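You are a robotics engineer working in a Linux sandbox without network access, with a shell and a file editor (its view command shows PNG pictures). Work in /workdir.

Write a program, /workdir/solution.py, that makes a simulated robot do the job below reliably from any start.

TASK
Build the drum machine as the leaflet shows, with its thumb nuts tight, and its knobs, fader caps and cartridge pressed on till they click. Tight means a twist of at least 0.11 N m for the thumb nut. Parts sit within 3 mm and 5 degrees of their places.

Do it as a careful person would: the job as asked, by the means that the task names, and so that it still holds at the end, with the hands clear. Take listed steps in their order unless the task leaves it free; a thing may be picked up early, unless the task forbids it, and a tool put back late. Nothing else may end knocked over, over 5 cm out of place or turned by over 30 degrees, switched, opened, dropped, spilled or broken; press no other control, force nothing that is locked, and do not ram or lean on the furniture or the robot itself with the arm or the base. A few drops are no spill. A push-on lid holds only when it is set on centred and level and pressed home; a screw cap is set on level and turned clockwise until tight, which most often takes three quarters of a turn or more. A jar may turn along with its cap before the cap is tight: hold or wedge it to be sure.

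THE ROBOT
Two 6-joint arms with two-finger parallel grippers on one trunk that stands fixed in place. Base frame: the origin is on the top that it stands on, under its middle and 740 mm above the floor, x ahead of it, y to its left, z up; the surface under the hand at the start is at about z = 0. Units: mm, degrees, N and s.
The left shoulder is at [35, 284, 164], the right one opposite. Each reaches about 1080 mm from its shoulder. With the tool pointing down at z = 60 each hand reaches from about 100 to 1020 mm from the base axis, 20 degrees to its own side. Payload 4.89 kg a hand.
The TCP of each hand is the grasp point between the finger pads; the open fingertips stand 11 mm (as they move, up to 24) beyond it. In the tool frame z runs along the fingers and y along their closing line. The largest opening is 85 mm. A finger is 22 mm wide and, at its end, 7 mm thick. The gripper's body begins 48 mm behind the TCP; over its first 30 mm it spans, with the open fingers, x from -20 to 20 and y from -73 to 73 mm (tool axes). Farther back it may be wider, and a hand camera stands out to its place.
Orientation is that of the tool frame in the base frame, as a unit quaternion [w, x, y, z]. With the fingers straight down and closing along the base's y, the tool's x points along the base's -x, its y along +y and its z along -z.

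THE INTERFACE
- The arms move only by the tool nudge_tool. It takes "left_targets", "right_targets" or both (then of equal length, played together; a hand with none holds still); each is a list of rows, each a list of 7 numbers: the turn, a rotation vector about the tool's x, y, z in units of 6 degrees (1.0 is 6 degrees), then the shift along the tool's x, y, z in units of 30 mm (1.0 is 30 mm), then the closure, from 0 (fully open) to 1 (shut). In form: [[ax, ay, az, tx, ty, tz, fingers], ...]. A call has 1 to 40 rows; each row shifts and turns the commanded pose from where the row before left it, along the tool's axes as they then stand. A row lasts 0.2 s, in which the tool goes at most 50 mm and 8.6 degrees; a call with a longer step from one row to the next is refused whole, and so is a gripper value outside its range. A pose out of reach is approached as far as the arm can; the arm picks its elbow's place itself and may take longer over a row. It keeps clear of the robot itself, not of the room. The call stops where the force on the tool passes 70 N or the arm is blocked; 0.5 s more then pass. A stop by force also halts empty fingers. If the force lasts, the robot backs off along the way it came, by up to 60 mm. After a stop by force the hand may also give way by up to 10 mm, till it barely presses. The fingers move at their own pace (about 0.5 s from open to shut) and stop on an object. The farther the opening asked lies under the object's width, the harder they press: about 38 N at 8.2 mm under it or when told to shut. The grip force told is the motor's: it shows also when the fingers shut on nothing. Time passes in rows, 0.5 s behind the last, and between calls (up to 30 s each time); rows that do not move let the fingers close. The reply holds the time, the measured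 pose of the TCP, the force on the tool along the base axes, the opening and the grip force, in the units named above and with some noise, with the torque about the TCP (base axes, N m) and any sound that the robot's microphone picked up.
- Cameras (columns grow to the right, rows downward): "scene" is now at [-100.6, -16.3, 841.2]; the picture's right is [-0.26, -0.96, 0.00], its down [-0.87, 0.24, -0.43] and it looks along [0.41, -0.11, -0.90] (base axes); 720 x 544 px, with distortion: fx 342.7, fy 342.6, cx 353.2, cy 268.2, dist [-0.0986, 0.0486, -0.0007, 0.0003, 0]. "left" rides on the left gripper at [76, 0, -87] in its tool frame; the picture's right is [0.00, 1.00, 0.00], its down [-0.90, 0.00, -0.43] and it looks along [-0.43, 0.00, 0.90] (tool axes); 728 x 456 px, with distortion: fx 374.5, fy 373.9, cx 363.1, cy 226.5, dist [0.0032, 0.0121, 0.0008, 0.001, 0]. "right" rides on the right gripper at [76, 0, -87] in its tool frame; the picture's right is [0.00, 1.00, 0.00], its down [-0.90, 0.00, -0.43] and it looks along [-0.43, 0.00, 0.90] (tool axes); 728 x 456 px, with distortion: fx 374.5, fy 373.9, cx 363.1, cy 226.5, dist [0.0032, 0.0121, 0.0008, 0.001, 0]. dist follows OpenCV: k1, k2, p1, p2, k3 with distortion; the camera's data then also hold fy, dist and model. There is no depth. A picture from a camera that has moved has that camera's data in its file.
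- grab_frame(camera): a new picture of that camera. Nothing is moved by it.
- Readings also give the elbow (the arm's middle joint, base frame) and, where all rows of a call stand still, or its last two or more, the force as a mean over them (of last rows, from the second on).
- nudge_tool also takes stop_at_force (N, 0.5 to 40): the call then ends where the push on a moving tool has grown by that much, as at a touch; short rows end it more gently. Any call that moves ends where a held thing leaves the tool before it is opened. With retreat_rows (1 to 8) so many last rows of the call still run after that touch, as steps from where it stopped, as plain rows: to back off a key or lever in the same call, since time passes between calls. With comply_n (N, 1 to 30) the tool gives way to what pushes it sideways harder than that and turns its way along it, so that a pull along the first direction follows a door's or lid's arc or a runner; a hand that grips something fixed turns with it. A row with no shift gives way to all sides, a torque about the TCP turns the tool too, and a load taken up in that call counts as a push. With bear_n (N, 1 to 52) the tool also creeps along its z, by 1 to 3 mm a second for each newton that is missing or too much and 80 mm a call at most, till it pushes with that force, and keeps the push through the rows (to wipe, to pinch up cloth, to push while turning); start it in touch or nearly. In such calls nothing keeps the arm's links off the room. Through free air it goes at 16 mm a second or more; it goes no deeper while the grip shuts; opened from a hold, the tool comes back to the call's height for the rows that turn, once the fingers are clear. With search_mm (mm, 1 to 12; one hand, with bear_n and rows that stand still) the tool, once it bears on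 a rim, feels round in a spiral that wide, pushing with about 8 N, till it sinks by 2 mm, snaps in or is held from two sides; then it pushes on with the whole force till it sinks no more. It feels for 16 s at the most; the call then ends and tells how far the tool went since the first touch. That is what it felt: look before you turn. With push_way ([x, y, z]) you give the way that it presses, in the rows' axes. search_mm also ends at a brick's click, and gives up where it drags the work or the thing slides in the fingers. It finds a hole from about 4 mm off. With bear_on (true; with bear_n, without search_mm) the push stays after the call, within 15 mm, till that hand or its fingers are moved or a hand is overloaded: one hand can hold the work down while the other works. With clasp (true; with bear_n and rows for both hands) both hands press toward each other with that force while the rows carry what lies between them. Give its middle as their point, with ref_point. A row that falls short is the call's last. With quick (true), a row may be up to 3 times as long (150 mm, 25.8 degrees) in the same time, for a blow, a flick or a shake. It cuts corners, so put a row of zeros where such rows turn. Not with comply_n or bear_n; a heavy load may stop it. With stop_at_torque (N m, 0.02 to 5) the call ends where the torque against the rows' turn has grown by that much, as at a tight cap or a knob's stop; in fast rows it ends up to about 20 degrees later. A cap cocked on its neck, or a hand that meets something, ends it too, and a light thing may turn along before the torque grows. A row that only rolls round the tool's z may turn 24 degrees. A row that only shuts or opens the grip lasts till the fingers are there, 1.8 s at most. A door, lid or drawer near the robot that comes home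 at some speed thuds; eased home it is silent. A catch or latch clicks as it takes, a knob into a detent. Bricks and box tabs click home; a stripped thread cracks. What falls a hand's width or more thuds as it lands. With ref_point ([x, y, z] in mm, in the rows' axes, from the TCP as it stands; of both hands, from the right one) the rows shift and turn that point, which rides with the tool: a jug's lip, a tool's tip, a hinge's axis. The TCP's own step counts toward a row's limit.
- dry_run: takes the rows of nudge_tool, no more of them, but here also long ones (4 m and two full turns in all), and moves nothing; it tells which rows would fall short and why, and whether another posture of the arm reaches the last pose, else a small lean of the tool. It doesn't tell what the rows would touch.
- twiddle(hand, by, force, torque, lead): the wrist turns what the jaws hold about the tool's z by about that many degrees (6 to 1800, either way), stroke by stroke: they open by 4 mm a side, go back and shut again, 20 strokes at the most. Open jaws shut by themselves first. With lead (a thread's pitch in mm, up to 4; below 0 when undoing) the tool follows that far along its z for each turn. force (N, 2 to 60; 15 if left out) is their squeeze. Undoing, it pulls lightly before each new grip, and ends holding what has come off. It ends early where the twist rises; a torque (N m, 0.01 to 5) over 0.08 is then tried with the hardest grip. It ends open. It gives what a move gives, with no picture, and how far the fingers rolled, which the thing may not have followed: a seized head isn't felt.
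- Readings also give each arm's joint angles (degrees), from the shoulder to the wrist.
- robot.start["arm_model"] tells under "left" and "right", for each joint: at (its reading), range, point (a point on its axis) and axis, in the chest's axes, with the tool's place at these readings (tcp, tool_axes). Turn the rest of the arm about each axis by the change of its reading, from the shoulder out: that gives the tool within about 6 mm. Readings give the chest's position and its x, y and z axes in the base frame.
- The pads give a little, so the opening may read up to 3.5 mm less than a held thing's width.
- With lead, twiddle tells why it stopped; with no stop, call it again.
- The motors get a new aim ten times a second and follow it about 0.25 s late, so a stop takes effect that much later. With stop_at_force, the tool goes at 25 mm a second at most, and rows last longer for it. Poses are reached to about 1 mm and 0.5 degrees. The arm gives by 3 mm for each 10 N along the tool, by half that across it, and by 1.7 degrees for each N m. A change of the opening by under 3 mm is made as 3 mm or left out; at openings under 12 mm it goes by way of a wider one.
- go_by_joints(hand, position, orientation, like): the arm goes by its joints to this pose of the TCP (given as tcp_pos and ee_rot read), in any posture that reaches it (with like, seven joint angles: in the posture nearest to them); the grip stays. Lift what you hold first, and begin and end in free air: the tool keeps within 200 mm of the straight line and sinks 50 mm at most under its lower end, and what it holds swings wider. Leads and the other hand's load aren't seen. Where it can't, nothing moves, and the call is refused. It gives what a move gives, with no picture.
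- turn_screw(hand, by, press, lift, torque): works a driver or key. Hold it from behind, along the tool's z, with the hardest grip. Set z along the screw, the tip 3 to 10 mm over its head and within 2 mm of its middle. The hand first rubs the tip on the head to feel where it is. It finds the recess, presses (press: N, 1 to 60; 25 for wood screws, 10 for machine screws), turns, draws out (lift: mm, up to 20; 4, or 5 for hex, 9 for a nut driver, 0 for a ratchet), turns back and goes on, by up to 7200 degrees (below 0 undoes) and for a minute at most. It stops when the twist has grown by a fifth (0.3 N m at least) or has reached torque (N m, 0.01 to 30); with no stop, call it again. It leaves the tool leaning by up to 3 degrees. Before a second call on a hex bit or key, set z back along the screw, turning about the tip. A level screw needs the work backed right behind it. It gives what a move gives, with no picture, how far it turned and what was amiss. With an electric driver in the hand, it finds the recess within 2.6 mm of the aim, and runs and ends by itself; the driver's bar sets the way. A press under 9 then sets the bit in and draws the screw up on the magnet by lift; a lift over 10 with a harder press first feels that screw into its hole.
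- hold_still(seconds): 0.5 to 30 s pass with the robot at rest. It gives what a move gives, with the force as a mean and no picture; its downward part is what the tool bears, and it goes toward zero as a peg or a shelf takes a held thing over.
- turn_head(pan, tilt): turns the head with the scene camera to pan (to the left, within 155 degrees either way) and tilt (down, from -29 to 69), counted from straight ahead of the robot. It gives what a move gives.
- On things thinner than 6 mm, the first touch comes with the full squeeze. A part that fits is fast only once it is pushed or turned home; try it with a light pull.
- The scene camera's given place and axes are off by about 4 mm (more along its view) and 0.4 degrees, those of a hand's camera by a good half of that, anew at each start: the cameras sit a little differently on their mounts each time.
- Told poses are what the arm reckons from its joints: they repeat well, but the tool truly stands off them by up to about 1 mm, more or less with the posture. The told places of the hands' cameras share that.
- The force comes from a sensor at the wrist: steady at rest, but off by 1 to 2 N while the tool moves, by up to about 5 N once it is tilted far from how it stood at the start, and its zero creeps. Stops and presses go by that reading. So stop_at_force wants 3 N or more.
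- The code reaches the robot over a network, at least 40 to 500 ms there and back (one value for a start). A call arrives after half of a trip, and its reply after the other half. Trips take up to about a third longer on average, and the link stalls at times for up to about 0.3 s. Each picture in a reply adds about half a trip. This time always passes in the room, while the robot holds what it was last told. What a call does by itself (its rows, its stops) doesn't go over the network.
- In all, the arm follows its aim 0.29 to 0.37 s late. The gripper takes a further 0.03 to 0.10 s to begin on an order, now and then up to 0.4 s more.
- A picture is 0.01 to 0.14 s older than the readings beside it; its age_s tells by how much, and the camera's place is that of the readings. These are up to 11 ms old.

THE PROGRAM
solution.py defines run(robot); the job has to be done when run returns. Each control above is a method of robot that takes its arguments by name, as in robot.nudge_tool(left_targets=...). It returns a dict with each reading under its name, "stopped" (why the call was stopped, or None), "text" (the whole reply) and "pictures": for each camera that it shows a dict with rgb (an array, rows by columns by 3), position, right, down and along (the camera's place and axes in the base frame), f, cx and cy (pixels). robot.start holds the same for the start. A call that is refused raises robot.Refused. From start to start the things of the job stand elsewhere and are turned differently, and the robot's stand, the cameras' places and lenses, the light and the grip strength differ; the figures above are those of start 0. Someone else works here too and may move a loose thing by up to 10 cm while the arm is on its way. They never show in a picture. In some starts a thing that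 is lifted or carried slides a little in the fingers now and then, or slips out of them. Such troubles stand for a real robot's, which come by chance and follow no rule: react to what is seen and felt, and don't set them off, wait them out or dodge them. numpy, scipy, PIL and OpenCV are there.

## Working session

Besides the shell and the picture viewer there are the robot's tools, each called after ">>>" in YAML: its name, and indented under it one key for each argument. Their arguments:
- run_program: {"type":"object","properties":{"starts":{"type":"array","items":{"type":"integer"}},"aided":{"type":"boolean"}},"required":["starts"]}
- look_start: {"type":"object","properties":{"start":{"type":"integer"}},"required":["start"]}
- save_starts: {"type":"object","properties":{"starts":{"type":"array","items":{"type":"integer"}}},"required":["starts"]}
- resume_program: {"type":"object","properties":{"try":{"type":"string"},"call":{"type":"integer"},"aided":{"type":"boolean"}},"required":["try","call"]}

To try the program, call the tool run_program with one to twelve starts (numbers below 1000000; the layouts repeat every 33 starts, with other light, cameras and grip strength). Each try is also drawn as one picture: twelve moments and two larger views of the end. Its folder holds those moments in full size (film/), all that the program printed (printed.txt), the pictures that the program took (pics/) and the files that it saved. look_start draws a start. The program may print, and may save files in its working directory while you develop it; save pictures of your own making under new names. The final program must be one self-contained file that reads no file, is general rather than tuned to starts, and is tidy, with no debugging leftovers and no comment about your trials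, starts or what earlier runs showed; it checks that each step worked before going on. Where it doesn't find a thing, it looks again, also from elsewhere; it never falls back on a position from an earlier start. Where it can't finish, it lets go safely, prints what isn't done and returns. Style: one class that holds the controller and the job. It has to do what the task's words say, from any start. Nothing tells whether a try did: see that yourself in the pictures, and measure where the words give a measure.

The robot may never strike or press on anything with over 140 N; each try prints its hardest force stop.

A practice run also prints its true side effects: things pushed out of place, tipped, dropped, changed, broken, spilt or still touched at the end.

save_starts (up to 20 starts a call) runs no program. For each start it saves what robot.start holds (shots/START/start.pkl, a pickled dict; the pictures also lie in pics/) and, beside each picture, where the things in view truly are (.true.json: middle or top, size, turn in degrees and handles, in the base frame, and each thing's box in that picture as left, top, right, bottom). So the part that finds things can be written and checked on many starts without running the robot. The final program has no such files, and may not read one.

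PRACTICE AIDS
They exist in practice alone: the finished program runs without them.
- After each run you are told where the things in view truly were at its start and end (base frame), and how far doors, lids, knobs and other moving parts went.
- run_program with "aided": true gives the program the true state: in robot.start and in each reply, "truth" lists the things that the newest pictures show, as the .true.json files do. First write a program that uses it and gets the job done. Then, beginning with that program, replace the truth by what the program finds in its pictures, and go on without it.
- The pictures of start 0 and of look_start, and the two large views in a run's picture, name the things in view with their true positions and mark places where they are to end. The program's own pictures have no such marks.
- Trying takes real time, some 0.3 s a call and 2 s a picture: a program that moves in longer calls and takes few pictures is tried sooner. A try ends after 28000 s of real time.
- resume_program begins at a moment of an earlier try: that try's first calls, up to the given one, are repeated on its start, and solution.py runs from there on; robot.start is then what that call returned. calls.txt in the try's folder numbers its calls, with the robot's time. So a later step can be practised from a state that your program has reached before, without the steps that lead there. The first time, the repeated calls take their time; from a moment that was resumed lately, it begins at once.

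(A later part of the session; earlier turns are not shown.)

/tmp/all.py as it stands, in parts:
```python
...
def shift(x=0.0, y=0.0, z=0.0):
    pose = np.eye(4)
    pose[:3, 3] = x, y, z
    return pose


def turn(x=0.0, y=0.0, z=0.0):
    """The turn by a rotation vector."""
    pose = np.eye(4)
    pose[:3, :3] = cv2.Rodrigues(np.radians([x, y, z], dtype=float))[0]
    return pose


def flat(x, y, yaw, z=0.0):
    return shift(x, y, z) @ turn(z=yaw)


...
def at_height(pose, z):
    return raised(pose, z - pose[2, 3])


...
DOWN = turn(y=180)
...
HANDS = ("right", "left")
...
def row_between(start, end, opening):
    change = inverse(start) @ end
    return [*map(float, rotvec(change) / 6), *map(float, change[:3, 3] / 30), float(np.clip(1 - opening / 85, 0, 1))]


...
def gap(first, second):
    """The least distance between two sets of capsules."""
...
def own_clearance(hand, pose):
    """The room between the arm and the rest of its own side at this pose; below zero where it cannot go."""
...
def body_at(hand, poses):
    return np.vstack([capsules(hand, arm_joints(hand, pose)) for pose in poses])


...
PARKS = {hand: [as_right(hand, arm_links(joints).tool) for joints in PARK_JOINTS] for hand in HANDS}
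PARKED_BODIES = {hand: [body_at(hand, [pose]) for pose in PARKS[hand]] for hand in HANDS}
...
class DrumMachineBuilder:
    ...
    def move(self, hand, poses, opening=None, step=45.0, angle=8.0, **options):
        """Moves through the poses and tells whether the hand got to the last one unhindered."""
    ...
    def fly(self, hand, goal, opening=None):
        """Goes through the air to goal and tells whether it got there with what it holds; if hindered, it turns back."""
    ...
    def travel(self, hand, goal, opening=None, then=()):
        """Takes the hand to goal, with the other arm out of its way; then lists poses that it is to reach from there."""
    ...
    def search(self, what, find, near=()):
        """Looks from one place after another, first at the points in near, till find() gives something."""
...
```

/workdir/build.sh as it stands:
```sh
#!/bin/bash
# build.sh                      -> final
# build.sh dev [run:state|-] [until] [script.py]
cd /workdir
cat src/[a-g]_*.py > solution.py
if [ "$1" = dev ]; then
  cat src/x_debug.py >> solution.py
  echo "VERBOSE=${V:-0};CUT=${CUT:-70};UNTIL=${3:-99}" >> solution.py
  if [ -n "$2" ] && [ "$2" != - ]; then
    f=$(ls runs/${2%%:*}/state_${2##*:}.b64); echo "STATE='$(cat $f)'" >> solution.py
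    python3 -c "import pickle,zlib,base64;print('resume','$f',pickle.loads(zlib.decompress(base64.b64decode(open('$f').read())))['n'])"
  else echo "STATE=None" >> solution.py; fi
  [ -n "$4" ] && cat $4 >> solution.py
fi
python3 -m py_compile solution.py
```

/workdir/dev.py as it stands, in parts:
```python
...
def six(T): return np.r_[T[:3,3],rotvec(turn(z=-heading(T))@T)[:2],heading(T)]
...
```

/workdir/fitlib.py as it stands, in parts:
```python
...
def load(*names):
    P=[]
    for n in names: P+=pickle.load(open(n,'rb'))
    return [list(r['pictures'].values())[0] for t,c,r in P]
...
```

```bash
cd /workdir; grep -h '^  held' runs/028_start11/log.txt | sed 's/array//g; s/  */ /g' | cut -c1-130 | head -24; awk '/^ take #38[0-9]/,/insert/' runs/028_start12/log.txt | sed 's/  */ /g'| cut -c1-230 | head -44
```

```text
 held #31 pad [0.1 0. 0.1] [-0. 0.2 0. ] 0.82 60 [(([ 0.3, 0.7, -0.5]), 0)]
 held #52 pad [-0. 0.3 0.2] [-0.1 0. 0. ] 0.88 65 [(([ 0.5, -0.4, -0.7]), 0)]
 held #69 pad [-0.6 0.2 0.8] [-0. -0.8 -0. ] 0.83 59 [(([ 0.7, -1.1, 0.2]), 1)]
 held #89 pad [0. 0.3 0.5] [-0.1 0.1 0. ] 0.92 67 [(([ 0.3, -0.4, -0.6]), 0)]
 held #112 pad [ 0.6 -0. -2.2] [ 0. 0.8 -0. ] 0.60 43 [(([ 0.9, -0.4, 0.2]), 0)]
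 held #129 pad [-0.1 0.2 1. ] [-0.1 -0.3 0. ] 0.79 58 [(([-0.1, 0. , -0.3]), 0)]
 held #149 pad [ 0.3 -0.2 -2.2] [ 0.1 0.8 -0. ] 0.76 57 [(([ 0.8, 1.1, -0.4]), 0)]
 held #169 pad [ 0.2 0.2 -1.7] [-0. 0.5 -0. ] 0.85 62 [(([ 0.7, -1.2, -0.5]), 0)]
 held #296 nut [-0.6 0.2 0.8] [-0. -0. -0.] 0.53 27 [(([ 0.2, -0.5, -0.1]), 0)]
 held #320 nut [-0.1 0.2 1.3] [-0. -0.1 -0. ] 0.92 47 [(([0.6, 1. , 0.3]), 1)]
 held #349 nut [0. 0.4 1.6] [-0.1 0.1 -0. ] 0.71 36 [(([ 0.6, -0.6, 0.1]), 1)]
 held #388 nut [-0.2 0.2 1.3] [-0. -0.2 -0. ] 0.82 42 [(([0.4, 0.2, 0. ]), 0)]
 held #409 knob [-0.6 0.2 1.6] [-0. -0.5 -0. ] 0.90 43 [(([0.7, 0.5, 1. ]), 0)]
 held #431 knob [-0.4 0.3 1.2] [-0. -0.4 0. ] 0.57 27 [(([ 0.1, 0.7, -0. ]), 0)]
 held #449 knob [-0.3 0.2 1.9] [-0. -0.3 0. ] 0.96 45 []
 held #469 knob [-0.9 0.2 2.3] [-0. -0.8 -0. ] 0.75 36 []
 held #506 cap [-0.6 -0. 0.6] [-0. -0.5 0. ] 0.95 39 []
 held #546 cap [-0.7 -0. 0.8] [-0. -0.6 0. ] 0.83 34 []
 held #566 cartridge [-1.4 0.5 -1.3] [-0.1 -1. 0.1] 0.42 21 []
 take #384 blue knob left [ 147.1 -353.5 0. 0. 0. 0.1] cost 34 tool [ 0. -24. -129.9]
 .385 nudge r [160.1, -225.6, 607.3] F [0.6, 0.3, -1.7] w 0.0 
 .386 nudge l [154.2, -347.4, 140.4] F [2.0, 0.0, -0.1] w 32.0 
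 .387 look l
 .388 nudge l [154.7, -346.9, 115.3] F [1.9, -0.3, -0.1] w 32.0 
 .389 nudge l {'stop_at_force': 6.96} [154.8, -346.7, 95.6] F [1.6, 0.0, -0.4] w 32.0 {' reach, approached as far as the arm can': "row 5 (row 5: the arm would meet the robot's body; short by 5.0 mm and 0.0 degrees)"}
 .390 nudge l {'stop_at_force': 6.96} [154.8, -346.7, 95.7] F [2.0, -0.1, -0.3] w 32.0 {' reach, approached as far as the arm can': "row 1 (row 1: the arm would meet the robot's body; short by 5.0 mm and 0.0 degrees)"}
 .391 nudge l [154.9, -346.6, 140.1] F [2.4, 0.1, -1.2] w 32.0 
 !take FAILED #391 32.0 seen True [ 148. -353.8 0. 0. 0. 0.1]
 take #391 blue knob left [ 148. -353.8 0. 0. 0. 0.1] cost 59 tool [ -0. -24. -149.9]
 .392 nudge l [155.7, -349.5, 140.4] F [1.4, 0.2, -0.7] w 32.0 
 .393 look l
 .394 nudge l [155.1, -348.9, 114.5] F [1.7, 0.2, -0.1] w 32.0 
 .395 nudge l {'stop_at_force': 6.96} [155.4, -349.3, 91.0] F [1.5, 0.4, 0.0] w 32.0 {' reach, approached as far as the arm can': "row 6 (row 6: the arm would meet the robot's body; short by 5.0 mm and 0.0 degrees)"}
 .396 nudge l {'stop_at_force': 6.96} [155.4, -349.3, 91.2] F [1.9, 0.3, -0.1] w 32.0 {' reach, approached as far as the arm can': "row 1 (row 1: the arm would meet the robot's body; short by 5.0 mm and 0.0 degrees)"}
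 .397 nudge l [155.3, -349.0, 140.5] F [1.7, -0.1, -0.7] w 32.0 
 !take FAILED #397 32.0 seen True [ 148. -353.7 0. 0. 0. 0.1]
 take #397 blue knob left [ 148. -353.7 0. 0. 0. 0.1] cost 129 tool [ 0. -24. -129.9]
 .398 nudge l [154.4, -346.5, 140.3] F [1.9, -0.3, -0.9] w 32.0 
 .399 look l
 .400 nudge l [153.8, -345.9, 114.9] F [2.2, -0.4, -0.4] w 32.0 
 .401 nudge l {'stop_at_force': 6.96} [154.2, -345.9, 95.6] F [1.7, -0.5, -0.1] w 32.0 {' reach, approached as far as the arm can': "row 5 (row 5: the arm would meet the robot's body; short by 5.0 mm and 0.0 degrees)"}
 .402 nudge l {'stop_at_force': 6.96} [154.1, -345.9, 95.7] F [1.8, -0.7, -0.2] w 32.0 {' reach, approached as far as the arm can': "row 1 (row 1: the arm would meet the robot's body; short by 5.0 mm and 0.0 degrees)"}
 .403 nudge l [153.8, -345.9, 139.9] F [2.1, -0.1, -1.1] w 32.0 
 !take FAILED #403 32.0 seen True [ 147.9 -353.6 0. 0. 0. 0.1]
 take #403 blue knob left [ 147.9 -353.6 0. 0. 0. 0.1] cost 134 tool [ -0. -36. -169.9]
 .404 nudge l [161.9, -351.4, 139.5] F [1.1, 0.6, -0.6] w 32.0 
 .405 look l
 .406 nudge l [162.2, -351.6, 114.9] F [1.0, 0.2, -0.4] w 32.0 
 .407 nudge l {'stop_at_force': 7.44} [162.2, -351.5, 31.1] F [1.1, 0.2, -0.2] w 32.0 
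 .408 nudge l [162.2, -351.5, 31.2] F [1.2, 0.5, 0.1] w 18.2 
 .409 nudge l [162.4, -351.6, 139.3] F [1.2, 0.1, -1.0] w 18.2 
 .410 nudge l [368.0, -449.6, 138.9] F [2.3, -0.3, -1.2] w 18.2 
 .411 look l
 held #411 knob [-0.4 -0.1 0.8] [ 0. -0.1 0. ] 0.86 37 []
 .412 nudge l [368.1, -449.5, 119.6] F [2.5, -0.2, -0.5] w 18.2 
 .413 nudge l {'stop_at_force': 7.46} [368.2, -449.5, 92.8] F [2.0, -0.3, -0.5] w 18.2 
 .414 nudge l [368.9, -449.0, 92.8] F [2.2, -0.8, -0.9] w 18.2 
 .415 nudge l [368.8, -449.0, 92.6] F [2.2, -0.9, -0.7] w 18.2 
 .416 nudge l [367.7, -448.9, 92.5] F [2.0, -0.8, -1.2] w 18.2 
 .417 nudge l {'stop_at_force': 6.46} [368.0, -449.4, 70.6] F [2.5, -0.6, 0.4] w 18.2 stopped in row 7 (left hand): changed 
 .418 nudge l {'bear_n': 25, 'search_mm': 3} [368.1, -448.8, 68.9] F [2.6, -1.2, 0.4] w 18.2 stopped in row 6 (left hand): it sank and bea {'the left tool went since the first touch': '[0.1, 0.4, -1.5]', 'heard': 'snap'}
 insert #418 knob True [-0.3 0.3 -0.2] snap case [ 312.7 -419. -0.1 -92.6]
```

```bash
cd /workdir; cat > e5.py <<'E'

def script(s):
    import re
    rng=np.random.default_rng(1);out=[]
    for hand in HANDS:
        back=s.aim[hand].copy();back[0,3],back[2,3]=min(back[0,3],420),380;s.move(hand,[back],0)
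    s.bare[:]=True
    s.fly('left',PARKS['left'][4]);h='right'
    home=flat(300,100,90,250)@DOWN
    for opening in (32,60):
        s.travel(h,home,opening) if 0 else s.fly(h,home,opening)
        n=0
        while n<(260 if opening==32 else 60):
            az=rng.uniform(-110,-10);u=np.array([np.cos(np.radians(az)),np.sin(np.radians(az)),0])
            tilt=rng.choice([0,12,24,36,48])*rng.choice([1,-1]);yaw=rng.uniform(-60,240);z=rng.choice([28,28,42,70,100,140])
            P=lambda r:flat(60+r*u[0],420+r*u[1],yaw,z)@turn(y=tilt)@DOWN
            if min(own_clearance(h,P(r)) for r in (60,140,260))<20: continue
            if (-P(0)[:3,2]@u)<-.15: continue
            path=[s.aim[h],at_height(P(260),250),P(260),P(40)]
            r=s.robot.r.dry_run(right_targets=[row_between(a,b,opening) for a,b in zip(path,path[1:])])
            out.append((opening,P(40),u,r['text']));n+=1
    pickle.dump(out,open('dry.pkl','wb'))
    for o in out[:3]: print(o[3][:400])
E
./build.sh dev - 99 e5.py
```

```text
(no output)
```

>>> run_program:
  starts: [17]
  aided: true

```text
start 17: the program ran to its end; ended at 54 s after 325 calls; force stops 0; side effects: none; picture: runs/029_start17/film.png
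truly, at the start (base frame, mm): drum machine case middle [313.0, -100.0, 25.0], turned -90.0 degrees; red pad middle [133.0, -32.0, 15.0], turned -35.0 degrees; red pad middle [336.0, 334.0, 15.0], turned -131.0 degrees; yellow pad middle [364.0, 122.0, 15.0], turned -148.0 degrees; yellow pad middle [193.0, 310.0, 15.0], turned 132.0 degrees; green pad middle [129.0, 129.0, 15.0], turned 61.0 degrees; green pad middle [367.0, 198.0, 15.0], turned 64.0 degrees; blue pad middle [163.0, 49.0, 15.0], turned -85.0 degrees; blue pad middle [473.0, 144.0, 15.0], turned -140.0 degrees; top panel middle [352.0, -436.0, 18.0], turned -15.0 degrees; thumb nut middle [277.0, 254.0, 8.0], turned 3.0 degrees; thumb nut middle [80.0, 35.0, 8.0], turned 129.0 degrees; thumb nut middle [295.0, 95.0, 8.0], turned 22.0 degrees; red knob middle [501.0, 63.0, 9.0], turned -63.0 degrees; yellow knob middle [422.0, 189.0, 9.0], turned 0.0 degrees; green knob middle [451.0, 271.0, 9.0], turned -117.0 degrees
truly, at the end (base frame, mm): drum machine case middle [313.0, -100.0, 25.0], turned -90.0 degrees; red pad middle [133.0, -32.0, 15.0], turned -35.0 degrees; red pad middle [336.0, 334.0, 15.0], turned -131.0 degrees; yellow pad middle [364.0, 122.0, 15.0], turned -148.0 degrees; yellow pad middle [193.0, 310.0, 15.0], turned 132.0 degrees; green pad middle [129.0, 129.0, 15.0], turned 61.0 degrees; green pad middle [367.0, 198.0, 15.0], turned 64.0 degrees; blue pad middle [163.0, 49.0, 15.0], turned -85.0 degrees; blue pad middle [473.0, 144.0, 15.0], turned -140.0 degrees; top panel middle [352.0, -436.0, 18.0], turned -15.0 degrees; thumb nut middle [277.0, 254.0, 8.0], turned 3.0 degrees; thumb nut middle [80.0, 35.0, 8.0], turned 129.0 degrees; thumb nut middle [295.0, 95.0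, 8.0], turned 22.0 degrees; thumb nut middle [155.0, 379.0, 8.0], turned 153.0 degrees; red knob middle [501.0, 63.0, 9.0], turned -63.0 degrees; yellow knob middle [422.0, 189.0, 9.0], turned 0.0 degrees
right hand would fall short: row 3 (row 3: the arm would meet the robot's body; short by 113.0 mm and 0.0 degrees; no clear posture reaches the last pose from here)
right hand would fall short: row 3 (row 3: the arm would meet the robot's body; short by 91.0 mm and 0.0 degrees; no clear posture reaches the last pose from here)
right hand would fall short: row 3 (row 3: the arm would meet the robot's body; short by 107.0 mm and 0.0 degrees; no clear posture reaches the last pose from here)
```

```bash
cd /workdir; cat > s1.py <<'E'
from dev import *
import re,collections
D=pickle.load(open('runs/029_start17/dry.pkl','rb'));R=[]
print(collections.Counter(re.sub(r'[\d.]+ (mm|deg)','',d[3])[:110] for d in D).most_common(8))
for op,P,u,t in D:
    m=re.search(r"row 3 \(row 3: the arm would meet the (robot's body|other arm); short by ([\d.]+) mm",t)
    if not m or 'row 2' in t: continue
    T=shift(*u*float(m[2]))@P;B=body_at('right',[T]);O=PARKED_BODIES['left'][4]
    G=np.array([[gap(a[None],b[None]) for b in O] for a in B]);i=G.argmin()
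    R.append((op,T,m[1][0],i//12,i%12,G.min(),40+float(m[2])))
pickle.dump(R,open('dry_base.pkl','wb'))
g=collections.defaultdict(list)
for op,T,w,a,b,G,r in R: g[op,w,a,b,int(T[2,3])].append(G)
for k in sorted(g): print(*k,len(g[k]),np.round(np.percentile(g[k],[0,50,100])))
for op,T,w,a,b,G,r in sorted(R,key=lambda r:r[6]):
    if T[2,3]<30 and r<108: print(op,r,six(T@DOWN),round(G))
E
python3 s1.py
```

```text
[('right hand would fall short: row 3 (row 3: the arm would meet the other arm; short by  and rees; no clear post', 171), ("right hand would fall short: row 3 (row 3: the arm would meet the robot's body; short by  and rees; no clear p", 146), ('right hand would fall short: row 1, 3 (row 1: joint 3 at its end (1 is at the shoulder); short by  and rees; n', 2), ('right hand would fall short: row 1, 2, 3 (row 1: joint 3 at its end (1 is at the shoulder); short by  and rees', 1)]
32 o 0 11 28 12 [-18. -12.  -7.]
32 o 0 11 42 4 [-17. -11. -10.]
32 o 0 11 70 10 [-21. -13. -10.]
32 o 0 11 100 6 [-18. -16. -16.]
32 o 0 11 140 5 [-22. -21.  -6.]
32 o 2 11 70 15 [-31. -25. -15.]
32 o 2 11 100 27 [-32. -28. -19.]
32 o 2 11 140 16 [-39. -34. -24.]
32 o 3 11 140 19 [-31. -16.  -7.]
32 o 4 11 28 8 [-19. -17. -16.]
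32 o 4 11 42 3 [-16. -16. -14.]
32 o 4 11 70 8 [-20. -17. -11.]
32 o 4 11 100 3 [-25. -24. -19.]
32 o 4 11 140 1 [-12. -12. -12.]
32 r 0 11 28 3 [-8. -8. -3.]
32 r 0 11 42 3 [-11.  -7.  -6.]
32 r 0 11 70 2 [-10.  -6.  -2.]
32 r 0 11 100 1 [-16. -16. -16.]
32 r 2 11 28 33 [-22. -12.  -1.]
32 r 2 11 42 20 [-24. -18.  -9.]
32 r 2 11 70 3 [-31. -27. -18.]
32 r 2 11 100 1 [-25. -25. -25.]
32 r 3 11 28 17 [-16.  -8.   4.]
32 r 3 11 42 8 [-15.  -4.   1.]
32 r 3 11 70 7 [-4. 11. 15.]
32 r 3 11 100 14 [-32. -12.   1.]
32 r 4 11 28 2 [-9. -7. -4.]
32 r 4 11 70 5 [-17.  -6.  18.]
32 r 4 11 100 1 [-8. -8. -8.]
60 o 0 11 28 1 [-14. -14. -14.]
60 o 0 11 42 1 [-12. -12. -12.]
60 o 0 11 70 1 [-21. -21. -21.]
60 o 0 11 140 3 [-20. -20. -13.]
60 o 2 11 70 1 [-22. -22. -22.]
60 o 2 11 100 6 [-29. -25. -20.]
60 o 2 11 140 7 [-32. -28. -20.]
60 o 3 11 100 4 [-34. -32. -24.]
60 o 3 11 140 2 [-22. -20. -18.]
60 o 4 11 28 3 [-19. -18. -16.]
60 o 4 11 42 1 [-19. -19. -19.]
60 o 4 11 70 2 [-20. -19. -19.]
60 o 4 11 100 1 [-13. -13. -13.]
60 o 4 11 140 1 [-11. -11. -11.]
60 r 2 11 28 5 [-6. -3. -1.]
60 r 2 11 42 3 [-12. -11.   1.]
60 r 2 11 70 3 [-25. -17.  -9.]
60 r 3 11 28 4 [-3.  1.  6.]
60 r 3 11 70 5 [-5.  2. 17.]
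60 r 3 11 100 4 [-36. -32. -12.]
60 r 4 11 28 1 [-9. -9. -9.]
60 r 4 11 70 1 [0. 0. 0.]
32 107.0 [ 61.59 313.01  28.    -0.   -36.   108.3 ] -7
60 107.0 [161.27 385.45  28.     0.    36.   -20.49] -9
```

```bash
cd /workdir && ls && wc -l src/*.py && cat build.sh && cat src/a_geom.py src/b_body.py
```

```text
__pycache__
build.sh
dev.py
dry_base.pkl
e.py
e1.py
e2.py
e3.py
e4.py
e5.py
ev.pkl
ev.py
fing.pkl
fitlib.py
geo.py
lib0.py
lib1.py
m1.py
m2.py
m3.py
m4.py
m5.py
m6.py
m7.py
m7b.py
mock.py
mounts.pkl
pics
runs
s1.py
shots
solution.py
src
src_v1
src_v2
start0
sub.py
t1.py
t10.py
t11.py
t12.py
t13.py
t14.py
t15.py
t16.py
t17.py
t18.py
t19.py
t2.py
t20.py
t21.py
t22.py
t23.py
t24.py
t25.py
t26.py
t27.py
t3.py
t4.py
t5.py
t6.py
t7.py
t8.py
t9.py
view
  167 src/a_geom.py
   59 src/b_body.py
  241 src/c_see.py
  162 src/d_kit.py
  353 src/e_room.py
  231 src/f_robot.py
  378 src/g_job.py
   96 src/x_debug.py
 1687 total
#!/bin/bash
# build.sh                      -> final
# build.sh dev [run:state|-] [until] [script.py]
cd /workdir
cat src/[a-g]_*.py > solution.py
if [ "$1" = dev ]; then
  cat src/x_debug.py >> solution.py
  echo "VERBOSE=${V:-0};CUT=${CUT:-70};UNTIL=${3:-99}" >> solution.py
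  if [ -n "$2" ] && [ "$2" != - ]; then
    f=$(ls runs/${2%%:*}/state_${2##*:}.b64); echo "STATE='$(cat $f)'" >> solution.py
    python3 -c "import pickle,zlib,base64;print('resume','$f',pickle.loads(zlib.decompress(base64.b64decode(open('$f').read())))['n'])"
  else echo "STATE=None" >> solution.py; fi
  [ -n "$4" ] && cat $4 >> solution.py
fi
python3 -m py_compile solution.py
import functools
import itertools
from types import SimpleNamespace

import cv2
import numpy as np
from scipy.ndimage import gaussian_filter1d
from scipy.optimize import least_squares
from scipy.spatial.transform import Rotation


# ---------------------------------------------------------------- poses (4 x 4, mm and degrees)

def shift(x=0.0, y=0.0, z=0.0):
    pose = np.eye(4)
    pose[:3, 3] = x, y, z
    return pose


def turn(x=0.0, y=0.0, z=0.0):
    """The turn by a rotation vector."""
    pose = np.eye(4)
    pose[:3, :3] = cv2.Rodrigues(np.radians([x, y, z], dtype=float))[0]
    return pose


def flat(x, y, yaw, z=0.0):
    return shift(x, y, z) @ turn(z=yaw)


def inverse(pose):
    return np.linalg.inv(pose)


def apply(pose, points):
    return np.asarray(points, float) @ pose[:3, :3].T + pose[:3, 3]


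def rotvec(pose):
    return Rotation.from_matrix(pose[:3, :3]).as_rotvec(degrees=True)


def heading(pose):
    return np.degrees(np.arctan2(pose[1, 0], pose[0, 0]))


def lean(pose):
    """The angle between the pose's z axis and the vertical."""
    return np.degrees(np.arccos(min(1.0, abs(pose[2, 2]))))


def apart(a, b):
    """The distance and the angle between two poses."""
    return np.linalg.norm(a[:3, 3] - b[:3, 3]), np.linalg.norm(rotvec(inverse(a) @ b))


def raised(pose, dz):
    return shift(z=dz) @ pose


def at_height(pose, z):
    return raised(pose, z - pose[2, 3])


def levelled(pose):
    """The nearest pose that stands upright on the table."""
    return flat(*pose[:2, 3], heading(pose))


def unit(v):
    return v / (np.linalg.norm(v, axis=-1, keepdims=True) + 1e-12)


def wrap(angle):
    return (angle + 180.0) % 360.0 - 180.0


DOWN = turn(y=180)


# ---------------------------------------------------------------- the arms
# The left arm mirrors the right one, so all of this is worked out for the right arm.

HANDS = ("right", "left")
ARM_BASE = np.array([60.0, -420.0, 164.0])
UPPER_ARM, FOREARM, WRIST_SIDE, WRIST_LINK, TOOL_LENGTH = 425.0, 392.0, 134.0, 100.0, 242.0
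JOINT_RANGE = np.array([[-168, 168], [-93, 110], [12, 162], [-64, 271], [20, 160], [-171, 171]])
MIRROR = np.diag([1.0, -1.0, 1.0, 1.0])
UP = np.array([0.0, 0.0, 1.0])


def as_right(hand, pose):
    return pose if hand == "right" else MIRROR @ pose @ MIRROR


def arm_links(joints):
    """Points along the right arm, its sideways axis and its tool pose."""
    pan, lift, elbow, pitch, swing, roll = np.radians(joints)
    ahead, side = np.array([np.cos(pan), np.sin(pan), 0]), np.array([-np.sin(pan), np.cos(pan), 0])

    def along(angle):
        return np.sin(angle) * ahead + np.cos(angle) * UP

    bend = ARM_BASE + UPPER_ARM * along(lift)
    wrist = bend + FOREARM * along(lift + elbow)
    link = along(lift + elbow - pitch + np.pi / 2)
    centre = wrist + WRIST_SIDE * side + WRIST_LINK * link
    z = np.sin(swing) * np.cross(side, link) + np.cos(swing) * side
    x = -np.cos(roll) * link - np.sin(roll) * np.cross(z, link)
    tool = np.eye(4)
    tool[:3] = np.column_stack([x, np.cross(z, x), z, centre + TOOL_LENGTH * z])
    return SimpleNamespace(bend=bend, wrist=wrist, link=link, centre=centre, side=side, tool=tool)


def arm_joints(hand, pose):
    """The joint angles (elbow up) that give this tool pose, or None."""
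    pose = as_right(hand, pose)
    x, z = pose[:3, 0], pose[:3, 2]
    centre = pose[:3, 3] - TOOL_LENGTH * z - ARM_BASE
    radius = np.hypot(centre[0], centre[1])
    if radius < WRIST_SIDE + 10:
        return None
    pan = np.arctan2(centre[1], centre[0]) - np.arcsin(WRIST_SIDE / radius)
    ahead, side = np.array([np.cos(pan), np.sin(pan), 0]), np.array([-np.sin(pan), np.cos(pan), 0])
    link = unit(np.cross(z, side))
    wrist = centre - WRIST_LINK * link
    out, up = wrist @ ahead, wrist[2]
    cosine = (out ** 2 + up ** 2 - UPPER_ARM ** 2 - FOREARM ** 2) / (2 * UPPER_ARM * FOREARM)
    if abs(cosine) > 1:
        return None
    elbow = np.arccos(cosine)
    lift = np.arctan2(out, up) - np.arctan2(FOREARM * np.sin(elbow), UPPER_ARM + FOREARM * cosine)
    pitch = lift + elbow + np.arctan2(link[2], link @ ahead)
    roll = np.arctan2(-x @ np.cross(z, link), -x @ link)
    return np.degrees([pan, lift, elbow, pitch, np.arccos(z @ side), roll])


def route(hand, start, end):
    """Tool poses from start to end, even in the joints and in height, or None."""
    first, last = arm_joints(hand, start), arm_joints(hand, end)
    if first is None or last is None:
        return None
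    count = int(max(apart(start, end)[0] / 80, np.abs(last - first).max() / 40, abs(last[0] - first[0]) / 10)) + 1
    return [at_height(as_right(hand, arm_links(first + t * (last - first)).tool),
                      start[2, 3] + t * (end[2, 3] - start[2, 3]))
            for t in np.linspace(0, 1, count + 1)[1:]]


def steps_along(start, poses, step, angle):
    """Poses at most step and angle apart that lead from start through the given ones."""
    steps = []
    for pose in poses:
        way, spin = pose[:3, 3] - start[:3, 3], rotvec(inverse(start) @ pose)
        count = int(max(np.linalg.norm(way) / step, np.linalg.norm(spin) / angle)) + 1
        steps += [shift(*way * t) @ start @ turn(*spin * t) for t in np.linspace(0, 1, count + 1)[1:]]
        start = pose
    return steps


def row_between(start, end, opening):
    change = inverse(start) @ end
    return [*map(float, rotvec(change) / 6), *map(float, change[:3, 3] / 30), float(np.clip(1 - opening / 85, 0, 1))]


def tip_reach(opening):
    """How far the fingertips stand beyond the TCP."""
    return np.sqrt(57.0 ** 2 - (opening / 2 - 5.6) ** 2) - 32.4


# ---------------------------------------------------------------- the robot's own bulk, as capsules

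MAST = np.array([[30, 0, 0, -234, 0, 800, 15], [0, 0, 0, 0, 0, 25, 45]], float)
HAND_CAPSULES = np.array([[0, 0, -90, 0, 0, -150, 60], [0, 0, -170, 0, 0, -260, 48], [0, -60, -53, 0, 60, -53, 28],
                          [0, -42, 0, 0, 42, 0, 23], [91, -10, -98, 91, 10, -98, 14]], float)


def capsules(hand, joints):
    """The arm from the hand down to its base: rows of one end, the other end and the radius."""
    arm = arm_links(joints)
    out = np.empty((12, 7))
    out[:5, :6] = apply(arm.tool, HAND_CAPSULES[:, :6].reshape(-1, 3)).reshape(-1, 6)
    out[:5, 6] = HAND_CAPSULES[:, 6]
    out[5:] = [[*arm.centre, *(arm.centre - 96 * arm.link), 66],
               [*(arm.wrist - 30 * arm.side), *(arm.wrist + 134 * arm.side), 50],
               [*arm.bend, *arm.wrist, 50],
               [*arm.bend, *(arm.bend + 125 * arm.side), 82],
               [*(ARM_BASE + 138 * arm.side), *(arm.bend + 138 * arm.side), 80],
               [*ARM_BASE, *(ARM_BASE + 150 * arm.side), 62],
               [*ARM_BASE[:2], 0, *ARM_BASE, 86]]
    return out if hand == "right" else out * [1, -1, 1, 1, -1, 1, 1]


def gap(first, second):
    """The least distance between two sets of capsules."""
    along = np.linspace(0, 1, 9)[:, None, None, None]
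    offsets = first[:, None, :3] + along * (first[:, None, 3:6] - first[:, None, :3]) - second[:, :3]
    axes = second[:, 3:6] - second[:, :3]
    share = np.clip((offsets * axes).sum(-1) / (axes * axes).sum(-1), 0, 1)
    return (np.linalg.norm(offsets - share[..., None] * axes, axis=-1) - first[:, 6:] - second[:, 6]).min()


def own_clearance(hand, pose):
    """The room between the arm and the rest of its own side at this pose; below zero where it cannot go."""
    joints = arm_joints(hand, pose)
    if joints is None or (joints < JOINT_RANGE[:, 0]).any() or (joints > JOINT_RANGE[:, 1]).any():
        return -1000.0
    body = capsules("right", joints)
    return min(gap(body[:7], body[9:]), gap(body[:10], MAST))


def body_at(hand, poses):
    return np.vstack([capsules(hand, arm_joints(hand, pose)) for pose in poses])


def hand_blocks(opening):
    """The fingers and their links as convex blocks in the tool frame."""
    tip, inner = tip_reach(opening), opening / 2

    def layer(half, near, far, z):
        return [(side * half, y, z) for side in (-1, 1) for y in (near, far)]

    blocks = [layer(11.3, inner, inner + 7.5, tip) + layer(11.3, inner, inner + 8, tip - 38),
              layer(8, inner + 5, inner + 12, tip - 11) + layer(14, inner + 1, inner + 19, tip - 42),
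              layer(19.5, inner, inner + 18, tip - 45) + layer(15, inner + 20, inner + 33, tip - 55)
              + layer(19.5, 6, 72, -85)]
    return [np.array(block) * [1, side, 1] for block in blocks for side in (1, -1)]
```

```bash
cd /workdir && cat src/e_room.py
```

```text
# ---------------------------------------------------------------- the room, as a map of heights

CELL, MAP_CORNER, MAP_SIZE = 2.0, np.array([-160.0, -1100.0]), (880, 480)
MAP_POINTS = np.dstack([*np.meshgrid(MAP_CORNER[0] + CELL * np.arange(MAP_SIZE[1]),
                                     MAP_CORNER[1] + CELL * np.arange(MAP_SIZE[0])), np.zeros(MAP_SIZE)])
HANDLES = [block(6, 34, 0, 36, x) for x in (-131, 131)]
PANEL_BLOCKS = [block(145, 85, 0, PANEL_THICKNESS)] + HANDLES
CASE_BLOCKS = ([block(155, 85, 0, 19)] + [block(155, 2, 0, 34, y=y) for y in (-83, 83)]
               + [block(5, 85, 0, 34, x) for x in (-150, 150)] + [drum(3, 19, 50, x, y, 8) for x, y in STUDS]
               + [drum(3, 19, 50, x, POT_ROW, 8) for x in COLUMNS] + [block(1.5, 4, 19, 49, x, y) for x, y in LEVERS])
HOLDER_BLOCK = block(40, 27, -5, 12)


def cells(points):
    return (np.asarray(points)[..., :2] - MAP_CORNER) / CELL


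def bare_table(view):
    """The cells of the map that this view shows as bare table."""
    pixels = project(view, MAP_POINTS[::2, ::2])
    sure = cv2.erode(view.table.astype(np.uint8), np.ones((3, 3), np.uint8))
    return cv2.resize(sample(sure, pixels), MAP_SIZE[::-1], interpolation=cv2.INTER_NEAREST) > 0.9


def stamp(blocks):
    heights = np.zeros(MAP_SIZE, np.float32)
    for corners in sorted(blocks, key=lambda corners: corners[:, 2].max()):
        hull = cv2.convexHull(np.round(cells(corners) * 16).astype(np.int32))
        cv2.fillConvexPoly(heights, hull, float(corners[:, 2].max()), shift=4)
    return heights


def spread_out(heights, margin):
    size = 2 * int(margin / CELL) + 1
    return cv2.dilate(heights, cv2.getStructuringElement(cv2.MORPH_ELLIPSE, (size, size)))


def unexplained(bare, known_blocks):
    """The cells before the robot that are neither bare table nor under a known thing."""
    x, y = MAP_POINTS[..., 0], MAP_POINTS[..., 1]
    by_robot = (x < 130) | (np.hypot(x - ARM_BASE[0], np.abs(y) + ARM_BASE[1]) < 130)
    return (~bare & ~by_robot & (spread_out(stamp(known_blocks), 10) == 0)).astype(np.uint8)


def other_work(bare, known_blocks):
    """The cells taken by the other kit on the left: its rack is of the table's wood, and shows as close-set specks."""
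    x, y = MAP_POINTS[..., 0], MAP_POINTS[..., 1]
    specks = unexplained(bare, known_blocks) * ((230 < x) & (x < 490) & (y > 100))
    joined = cv2.morphologyEx(large_patches(specks, 3), cv2.MORPH_CLOSE, np.ones((27, 27), np.uint8))
    return np.maximum.accumulate(joined & spread_out(large_patches(joined, 25), 16), axis=0) > 0


def table_end(bare):
    """The least y up to which the table has been seen; a wall may stand right beyond it."""
    return MAP_POINTS[np.argmax(bare.sum(1) > 20), 0, 1]


def map_room(bare, clutter, blocks, known_blocks):
    """Heights, without and with a margin. What is neither table nor known may rise steeply away from the robot."""
    x, y = MAP_POINTS[..., 0], MAP_POINTS[..., 1]
    unknown = large_patches(unexplained(bare, known_blocks), 19) > 0
    run = x - np.maximum.accumulate(np.where(unknown, -1e3, x), axis=1)
    heights = np.max([stamp(blocks), unknown * np.minimum(10 + 1.7 * run, 280), 115 * clutter,
                      1000 * (y < table_end(bare))], 0).astype(np.float32)
    return SimpleNamespace(tight=heights, wide=spread_out(heights, 6))


def filled(blocks, count=5):
    """Points along all the edges and diagonals of these blocks."""
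    along = np.linspace(0, 1, count)[:, None]
    return np.unique(np.vstack([a + along * (b - a) for corners in blocks
                                for a, b in itertools.combinations(corners, 2)]).round(1), axis=0)


@functools.cache
def hand_points(opening):
    body = [drum(42, z, z - 20, count=16) for z in (-75, -115, -155, -195, -235)] + [drum(55, -270, -300, count=16)]
    return np.vstack([filled(hand_blocks(opening) + [block(25, 24, -118, -72, 80)])] + body)


def arm_points(hand, pose):
    """Points a little under the wrist and the forearm."""
    joints = arm_joints(hand, pose)
    if joints is None:
        return np.empty((0, 3))
    links = capsules(hand, joints)[5:8, None, None]
    axis = links[..., :3] + np.linspace(0, 1, 4)[:, None, None] * (links[..., 3:6] - links[..., :3])
    return (axis + links[..., 6:] * np.vstack([-UP, ring_edges(0, 0, -0.7, 0.7, 6)[:, :3]]) - 15 * UP).reshape(-1, 3)


def bulk(hand, pose, opening):
    return np.vstack([apply(pose, hand_points(opening)), arm_points(hand, pose)])


def crowding(room, points):
    """The cost of bringing these points down to where they are."""
    spots, z = cells(points)[:, None], points[:, 2]
    tight, wide = sample(room.tight, spots, 280)[:, 0], sample(room.wide, spots, 280)[:, 0]
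    return 6 * max(0.0, (tight - z).max()) + 0.5 * max(0.0, (wide + 6 * (z > 25) - z).max())


# ---------------------------------------------------------------- ways through the air

CARRY = 140.0
PARK_JOINTS = [[pan, -25, 65, 40, 90, pan] for pan in (25, -10, 55, -45)] + [[130, -5, 40, 35, 90, 130]]
PARKS = {hand: [as_right(hand, arm_links(joints).tool) for joints in PARK_JOINTS] for hand in HANDS}
PARKED_BODIES = {hand: [body_at(hand, [pose]) for pose in PARKS[hand]] for hand in HANDS}


def other_hand(hand):
    return HANDS[1 - HANDS.index(hand)]


def reach_cost(hand, poses, margin):
    """The cost of these poses for the arm, with the other one parked as best it can be."""
    own = min(own_clearance(hand, pose) for pose in poses)
    if own < margin:
        return np.inf
    body = body_at(hand, poses)
    other = max(gap(body, parked) for parked in PARKED_BODIES[other_hand(hand)])
    return max(0.0, 25 - own) + max(0.0, 20 - other) if other >= margin else np.inf


def clearance(hand, pose, other):
    """The room between the arm and the rest of the robot, of which other is the other arm."""
    own = own_clearance(hand, pose)
    return min(own, gap(body_at(hand, [pose]), other)) if own > -100 else own


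def leg_through_air(hand, start, goal, room, other):
    """Poses from start to goal: straight if that is clear, else swung about the arm's base, else higher."""
    swung = route(hand, start, goal)
    if swung is None:
        return [goal]
    along = np.linspace(0, 1, len(swung) + 1)[1:]
    straight = start[:3, 3] + along[:, None] * (goal[:3, 3] - start[:3, 3])
    best = None
    for rise, swing in itertools.product((0, 70), (0, 0.5, 1, 1.5, -0.5)):
        poses = [shift(*(1 - swing) * (point - pose[:3, 3])) @ raised(pose, rise * min(1, 4 * np.sin(np.pi * t)))
                 for pose, point, t in zip(swung, straight, along)]
        cost = max((3 * max(0, 15 - clearance(hand, pose, other)) + crowding(room, bulk(hand, pose, 30) - 35 * UP)
                    for pose in poses[:-1]), default=0)
        if best is None or cost < best[0] - 3:
            best = cost, poses
        if cost < 3:
            break
    return best[1]


def way_through_air(hand, start, goal, room, other):
    """Poses from start to goal, both included, that leave or reach the lower of the two straight from above."""
    low, high = sorted((start, goal), key=lambda pose: pose[2, 3])
    stops = []
    if high[2, 3] - low[2, 3] > 100:
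        stops += [at_height(low, z) for z in (280, 240, 200, 170)
                  if z > low[2, 3] and clearance(hand, at_height(low, z), other) > 0][:1]
        stops += PARKS[hand][:1] if high[0, 3] < 0 else []
    stops = [start, *(stops if low is start else stops[::-1]), goal]
    return [start] + [pose for a, b in zip(stops, stops[1:]) for pose in leg_through_air(hand, a, b, room, other)]


def free_spots(room):
    """A few roomy places on the table that both hands reach."""
    x, y = MAP_POINTS[..., 0], MAP_POINTS[..., 1]
    merit = np.minimum(CELL * cv2.distanceTransform((room.tight == 0).astype(np.uint8), cv2.DIST_L2, 5), 70)
    merit -= 0.03 * np.hypot(x - 330, y) + np.maximum(np.abs(x - 330) - 130, 0) + np.maximum(np.abs(y) - 200, 0)
    spots = []
    for _ in range(4):
        spots.append(MAP_POINTS[np.unravel_index(merit.argmax(), MAP_SIZE)][:2])
        merit -= 25 * (np.hypot(x - spots[-1][0], y - spots[-1][1]) < 70)
    return spots


# ---------------------------------------------------------------- grips and fits
# For each kind: its width across each axis that it can be taken by, the height of the point to hold, how far the
# fingertips go past that point and how near they may come to its foot, the step of turn that leaves it alike, and
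# how high over its seat it meets the rim of its fit and where it comes to rest without force.

KINDS = {"pad": SimpleNamespace(widths={0: 28}, middle=24, past=6, foot=13, period=90, rim=5, rest=0, snaps=False),
         "nut": SimpleNamespace(widths={0: 20}, middle=11, past=3, foot=3, period=20, rim=13, rest=5, snaps=False),
         "knob": SimpleNamespace(widths={0: 20}, middle=11, past=5, foot=5, period=20, rim=12, rest=1.6, snaps=True),
         "cap": SimpleNamespace(widths={0: 24, 1: 14}, middle=8, past=4, foot=3, period=180, rim=11, rest=1.2, snaps=True),
         "cartridge": SimpleNamespace(widths={1: 10}, middle=33, past=6, foot=24, period=180, rim=20, rest=3, snaps=True)}


def alike(kind, pose):
    """The poses in which a part of this kind has the same shape."""
    return [pose @ turn(z=yaw) for yaw in range(0, 360, KINDS[kind].period)]


def nearest_alike(kind, pose, other):
    if lean(pose) > 30:
        return pose
    if kind in ("knob", "nut"):
        return pose @ turn(z=heading(inverse(pose) @ other))
    return min(alike(kind, pose), key=lambda twin: apart(twin, other)[1])


def upright_grips(kind, tilts=(0, -12, 12, -24, 24, -36)):
    """The ways to hold a standing part: the tool's pose in its frame, the width there and a cost."""
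    rule, grips = KINDS[kind], []
    for tilt, (axis, width), yaw in itertools.product(tilts, rule.widths.items(), range(0, 360, rule.period)):
        angle = np.radians(abs(tilt))
        past = min(rule.past, (rule.middle - rule.foot - 11 * np.sin(angle)) / np.cos(angle))
        pose = flat(0, 0, yaw + 90 * (1 - axis), rule.middle) @ DOWN @ turn(y=tilt) @ shift(z=past - tip_reach(width))
        grips.append(SimpleNamespace(pose=pose, width=width, cost=0.7 * abs(tilt)))
    return grips


def lying_grips(part, slants=(15, 25)):
    """The ways to hold a part that lies on its side, with the hand slanted toward the part's top."""
    rule, grips = KINDS[part.kind], []
    for slant in slants:
        angle, width = np.radians(abs(slant)), rule.widths[0]
        past = min(5.0, (part.pose[2, 3] - 2 - 11 * np.sin(angle)) / np.cos(angle))
        pose = flat(0, 0, 90, max(11, rule.middle - 6)) @ DOWN @ turn(y=90 - slant) @ shift(z=past - tip_reach(width))
        grips.append(SimpleNamespace(pose=pose, width=width, cost=0.2 * abs(slant)))
    return grips


def set_down_poses(kind, spots, tips=(0,)):
    """Poses on the table, tipped toward the side by these angles, each with a cost."""
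    poses = []
    for tip, spot, yaw in itertools.product(tips, spots, range(0, 360, 30)):
        low = apply(turn(x=tip), np.vstack(SHAPES[kind]))[:, 2].min()
        poses.append((flat(*spot, yaw, -low) @ turn(x=tip), 0.4 * (tip % 90)))
    return poses


def placed(pose, blocks):
    return [apply(pose, corners) for corners in blocks]


def part_blocks(part):
    with_holder = part.kind == "cartridge" and lean(part.pose) < 30 and part.pose[2, 3] < 10
    return placed(part.pose, SHAPES[part.kind] + ([HOLDER_BLOCK] if with_holder else []))


def pose_cost(hand, pose, opening, room):
    """The cost of lowering the hand from the carrying height to this pose."""
    cost = crowding(room, bulk(hand, pose, opening))
    return cost + reach_cost(hand, [pose, at_height(pose, CARRY)], 2) if cost < 200 else np.inf


def plan_carry(part, grips, goals, room, idle=(), sweep=(0,)):
    """The cheapest hand, grip and goal for carrying a part, or None. At the goal the hand must roll through sweep."""
    costs, best = {}, None

    def cost_at(hand, pose, opening):
        key = hand, opening, (pose.round(2) + 0.0).tobytes()
        if key not in costs:
            costs[key] = pose_cost(hand, pose, opening, room)
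        return costs[key]

    for grip, hand in itertools.product(grips, HANDS):
        pick = part.pose @ grip.pose
        eye = apply(at_height(pick, CARRY), MOUNT[:3, 3])
        fixed = grip.cost + 4 * (hand in idle) + sum(max(0.0, 70 - np.linalg.norm(eye - spot)) for spot in part.blind)
        if best is not None and fixed >= best.cost:
            continue
        pick_cost = cost_at(hand, pick, grip.width + 12)
        for goal, goal_cost in goals:
            cost, limit = fixed + pick_cost + goal_cost, 150 if best is None else best.cost
            if cost < limit:
                cost += max(cost_at(hand, goal @ grip.pose @ turn(z=roll), grip.width + 6) for roll in sweep)
            if cost < limit:
                cost += 0.02 * abs(arm_joints(hand, pick)[5] - arm_joints(hand, goal @ grip.pose)[5])
            if cost < limit:
                best = SimpleNamespace(part=part, hand=hand, grip=grip.pose, width=grip.width, goal=goal, cost=cost,
                                       pick_cost=pick_cost, seat=None)
    return best


def cheapest(plans):
    return min((plan for plan in plans if plan is not None), key=lambda plan: plan.cost, default=None)


# ---------------------------------------------------------------- carrying the panel
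# Held at a handle's corner, with the bar and the whole of one leg between the fingers, the panel hangs from one hand.
# It sags by a few degrees till the leg's foot lies against one finger and the bar against the other.

PANEL_CARRY, HANDLE_WIDTH, GENTLY = 85.0, 9.5, {"step": 10.0, "angle": 2.0}
PANEL_GRIPS = [SimpleNamespace(pick=flat(131 * x, 22 * y, yaw, 27.5) @ DOWN,
                               hang=shift(131.8 * x, 22 * y, 27.8) @ turn(y=4.3 * x, z=-1.5 * x * y) @ turn(z=yaw) @ DOWN)
               for x in (-1, 1) for y in (-1, 1) for yaw in (90, 270)]
PANEL_POINTS = frame_edges(0, 0, -10, 145, 85, pitch=15)[:, :3]
PANEL_CAPSULES = np.array([[-145, y, 0, 145, y, 0, 4] for y in (-83, 0, 83)]
                          + [[x, -half, z, x, half, z, 5] for side in (-1, 1)
                             for x, half, z in ((side * 143, 85, 0), (side * 131, 30, 31))], float)


def panel_ways(start, end):
    """Ways for the panel through the air: either way round, turning early or late, and more or less far out."""
    spin, t = wrap(heading(end) - heading(start)), np.linspace(0, 1, 15)[:, None]
    a, b = start[:2, 3], end[:2, 3]
    bends = [((a + b) / 2 + [out, 0], abs(out)) for out in (0, 80, 160, 260, -80)] + [([b[0] + 120, a[1]], 200)]
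    for spin, (bend, detour), (first, last) in itertools.product((spin, spin - np.copysign(360, spin)), bends,
                                                                 ((0, 1), (0, 0.6), (0.4, 1), (0.25, 0.75))):
        spots = (1 - t) ** 2 * a + 2 * t * (1 - t) * bend + t ** 2 * b
        yaws = heading(start) + spin * np.clip((t[:, 0] - first) / (last - first), 0, 1)
        yield 0.01 * (abs(spin) + detour), [flat(*spot, yaw, PANEL_CARRY) for spot, yaw in zip(spots, yaws)]


def panel_body(pose):
    return np.hstack([apply(pose, PANEL_CAPSULES[:, :6].reshape(-1, 3)).reshape(-1, 6), PANEL_CAPSULES[:, 6:]])


def panel_way_cost(hand, grip, way):
    """The cost of a way for the arm that holds the panel by this grip."""
    gaps, roll, bodies = [], None, []
    for pose in way:
        own = own_clearance(hand, pose @ grip)
        if own < 2:
            return np.inf
        joints = arm_joints(hand, pose @ grip)
        if roll is not None and abs(joints[5] - roll) > 90:
            return np.inf
        arm, plate, roll = capsules(hand, joints), panel_body(pose), joints[5]
        gaps.append(min(own, gap(plate, np.vstack([arm[7:], MAST]))) + 10)
        bodies += [arm, plate]
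    gaps.append(max(gap(np.vstack(bodies), parked) for parked in PARKED_BODIES[other_hand(hand)]))
    return sum(max(0.0, 35 - room) for room in gaps) if min(gaps) > 5 else np.inf


def plan_panel(start, end, room):
    """The cheapest hand, grip and way for taking the panel from start to end, or None."""
    ways = sorted(((cost + max(crowding(room, apply(pose, PANEL_POINTS)) for pose in way), way)
                   for cost, way in panel_ways(start, end)), key=lambda pair: pair[0])
    best = None
    for hand, grip in itertools.product(HANDS, PANEL_GRIPS):
        ends = pose_cost(hand, start @ grip.pick, 30, room) + reach_cost(hand, [end @ grip.hang], 2)
        for cost, way in ways:
            if ends + cost >= (best.cost if best else 300):
                break
            cost += ends + panel_way_cost(hand, grip.hang, way)
            if cost < (best.cost if best else 300):
                best = SimpleNamespace(hand=hand, pick=grip.pick, grip=grip.hang, way=way, width=HANDLE_WIDTH, cost=cost)
    return best


def plan_standing_up(part, room, idle):
    """A plan that stands a lying part on its foot or, failing that, lays it where this can be done."""
    spots, grips = free_spots(room), lying_grips(part)
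    plan = plan_carry(part, grips, set_down_poses(part.kind, spots, (0, 10, 20)), room, idle)
    if plan is not None and plan.cost < 30:
        return plan
    goals = [(pose, 20 + min(pose_cost(hand, pose @ grips[0].pose, grips[0].width + 12, room) for hand in HANDS))
             for pose, _ in set_down_poses(part.kind, spots[:2], [90])]
    upright = lying_grips(part, (0, -15, 15))
    upright += [SimpleNamespace(pose=grip.pose @ turn(z=180), width=grip.width, cost=grip.cost) for grip in upright]
    return cheapest([plan, plan_carry(part, upright, goals, room, idle)])
```

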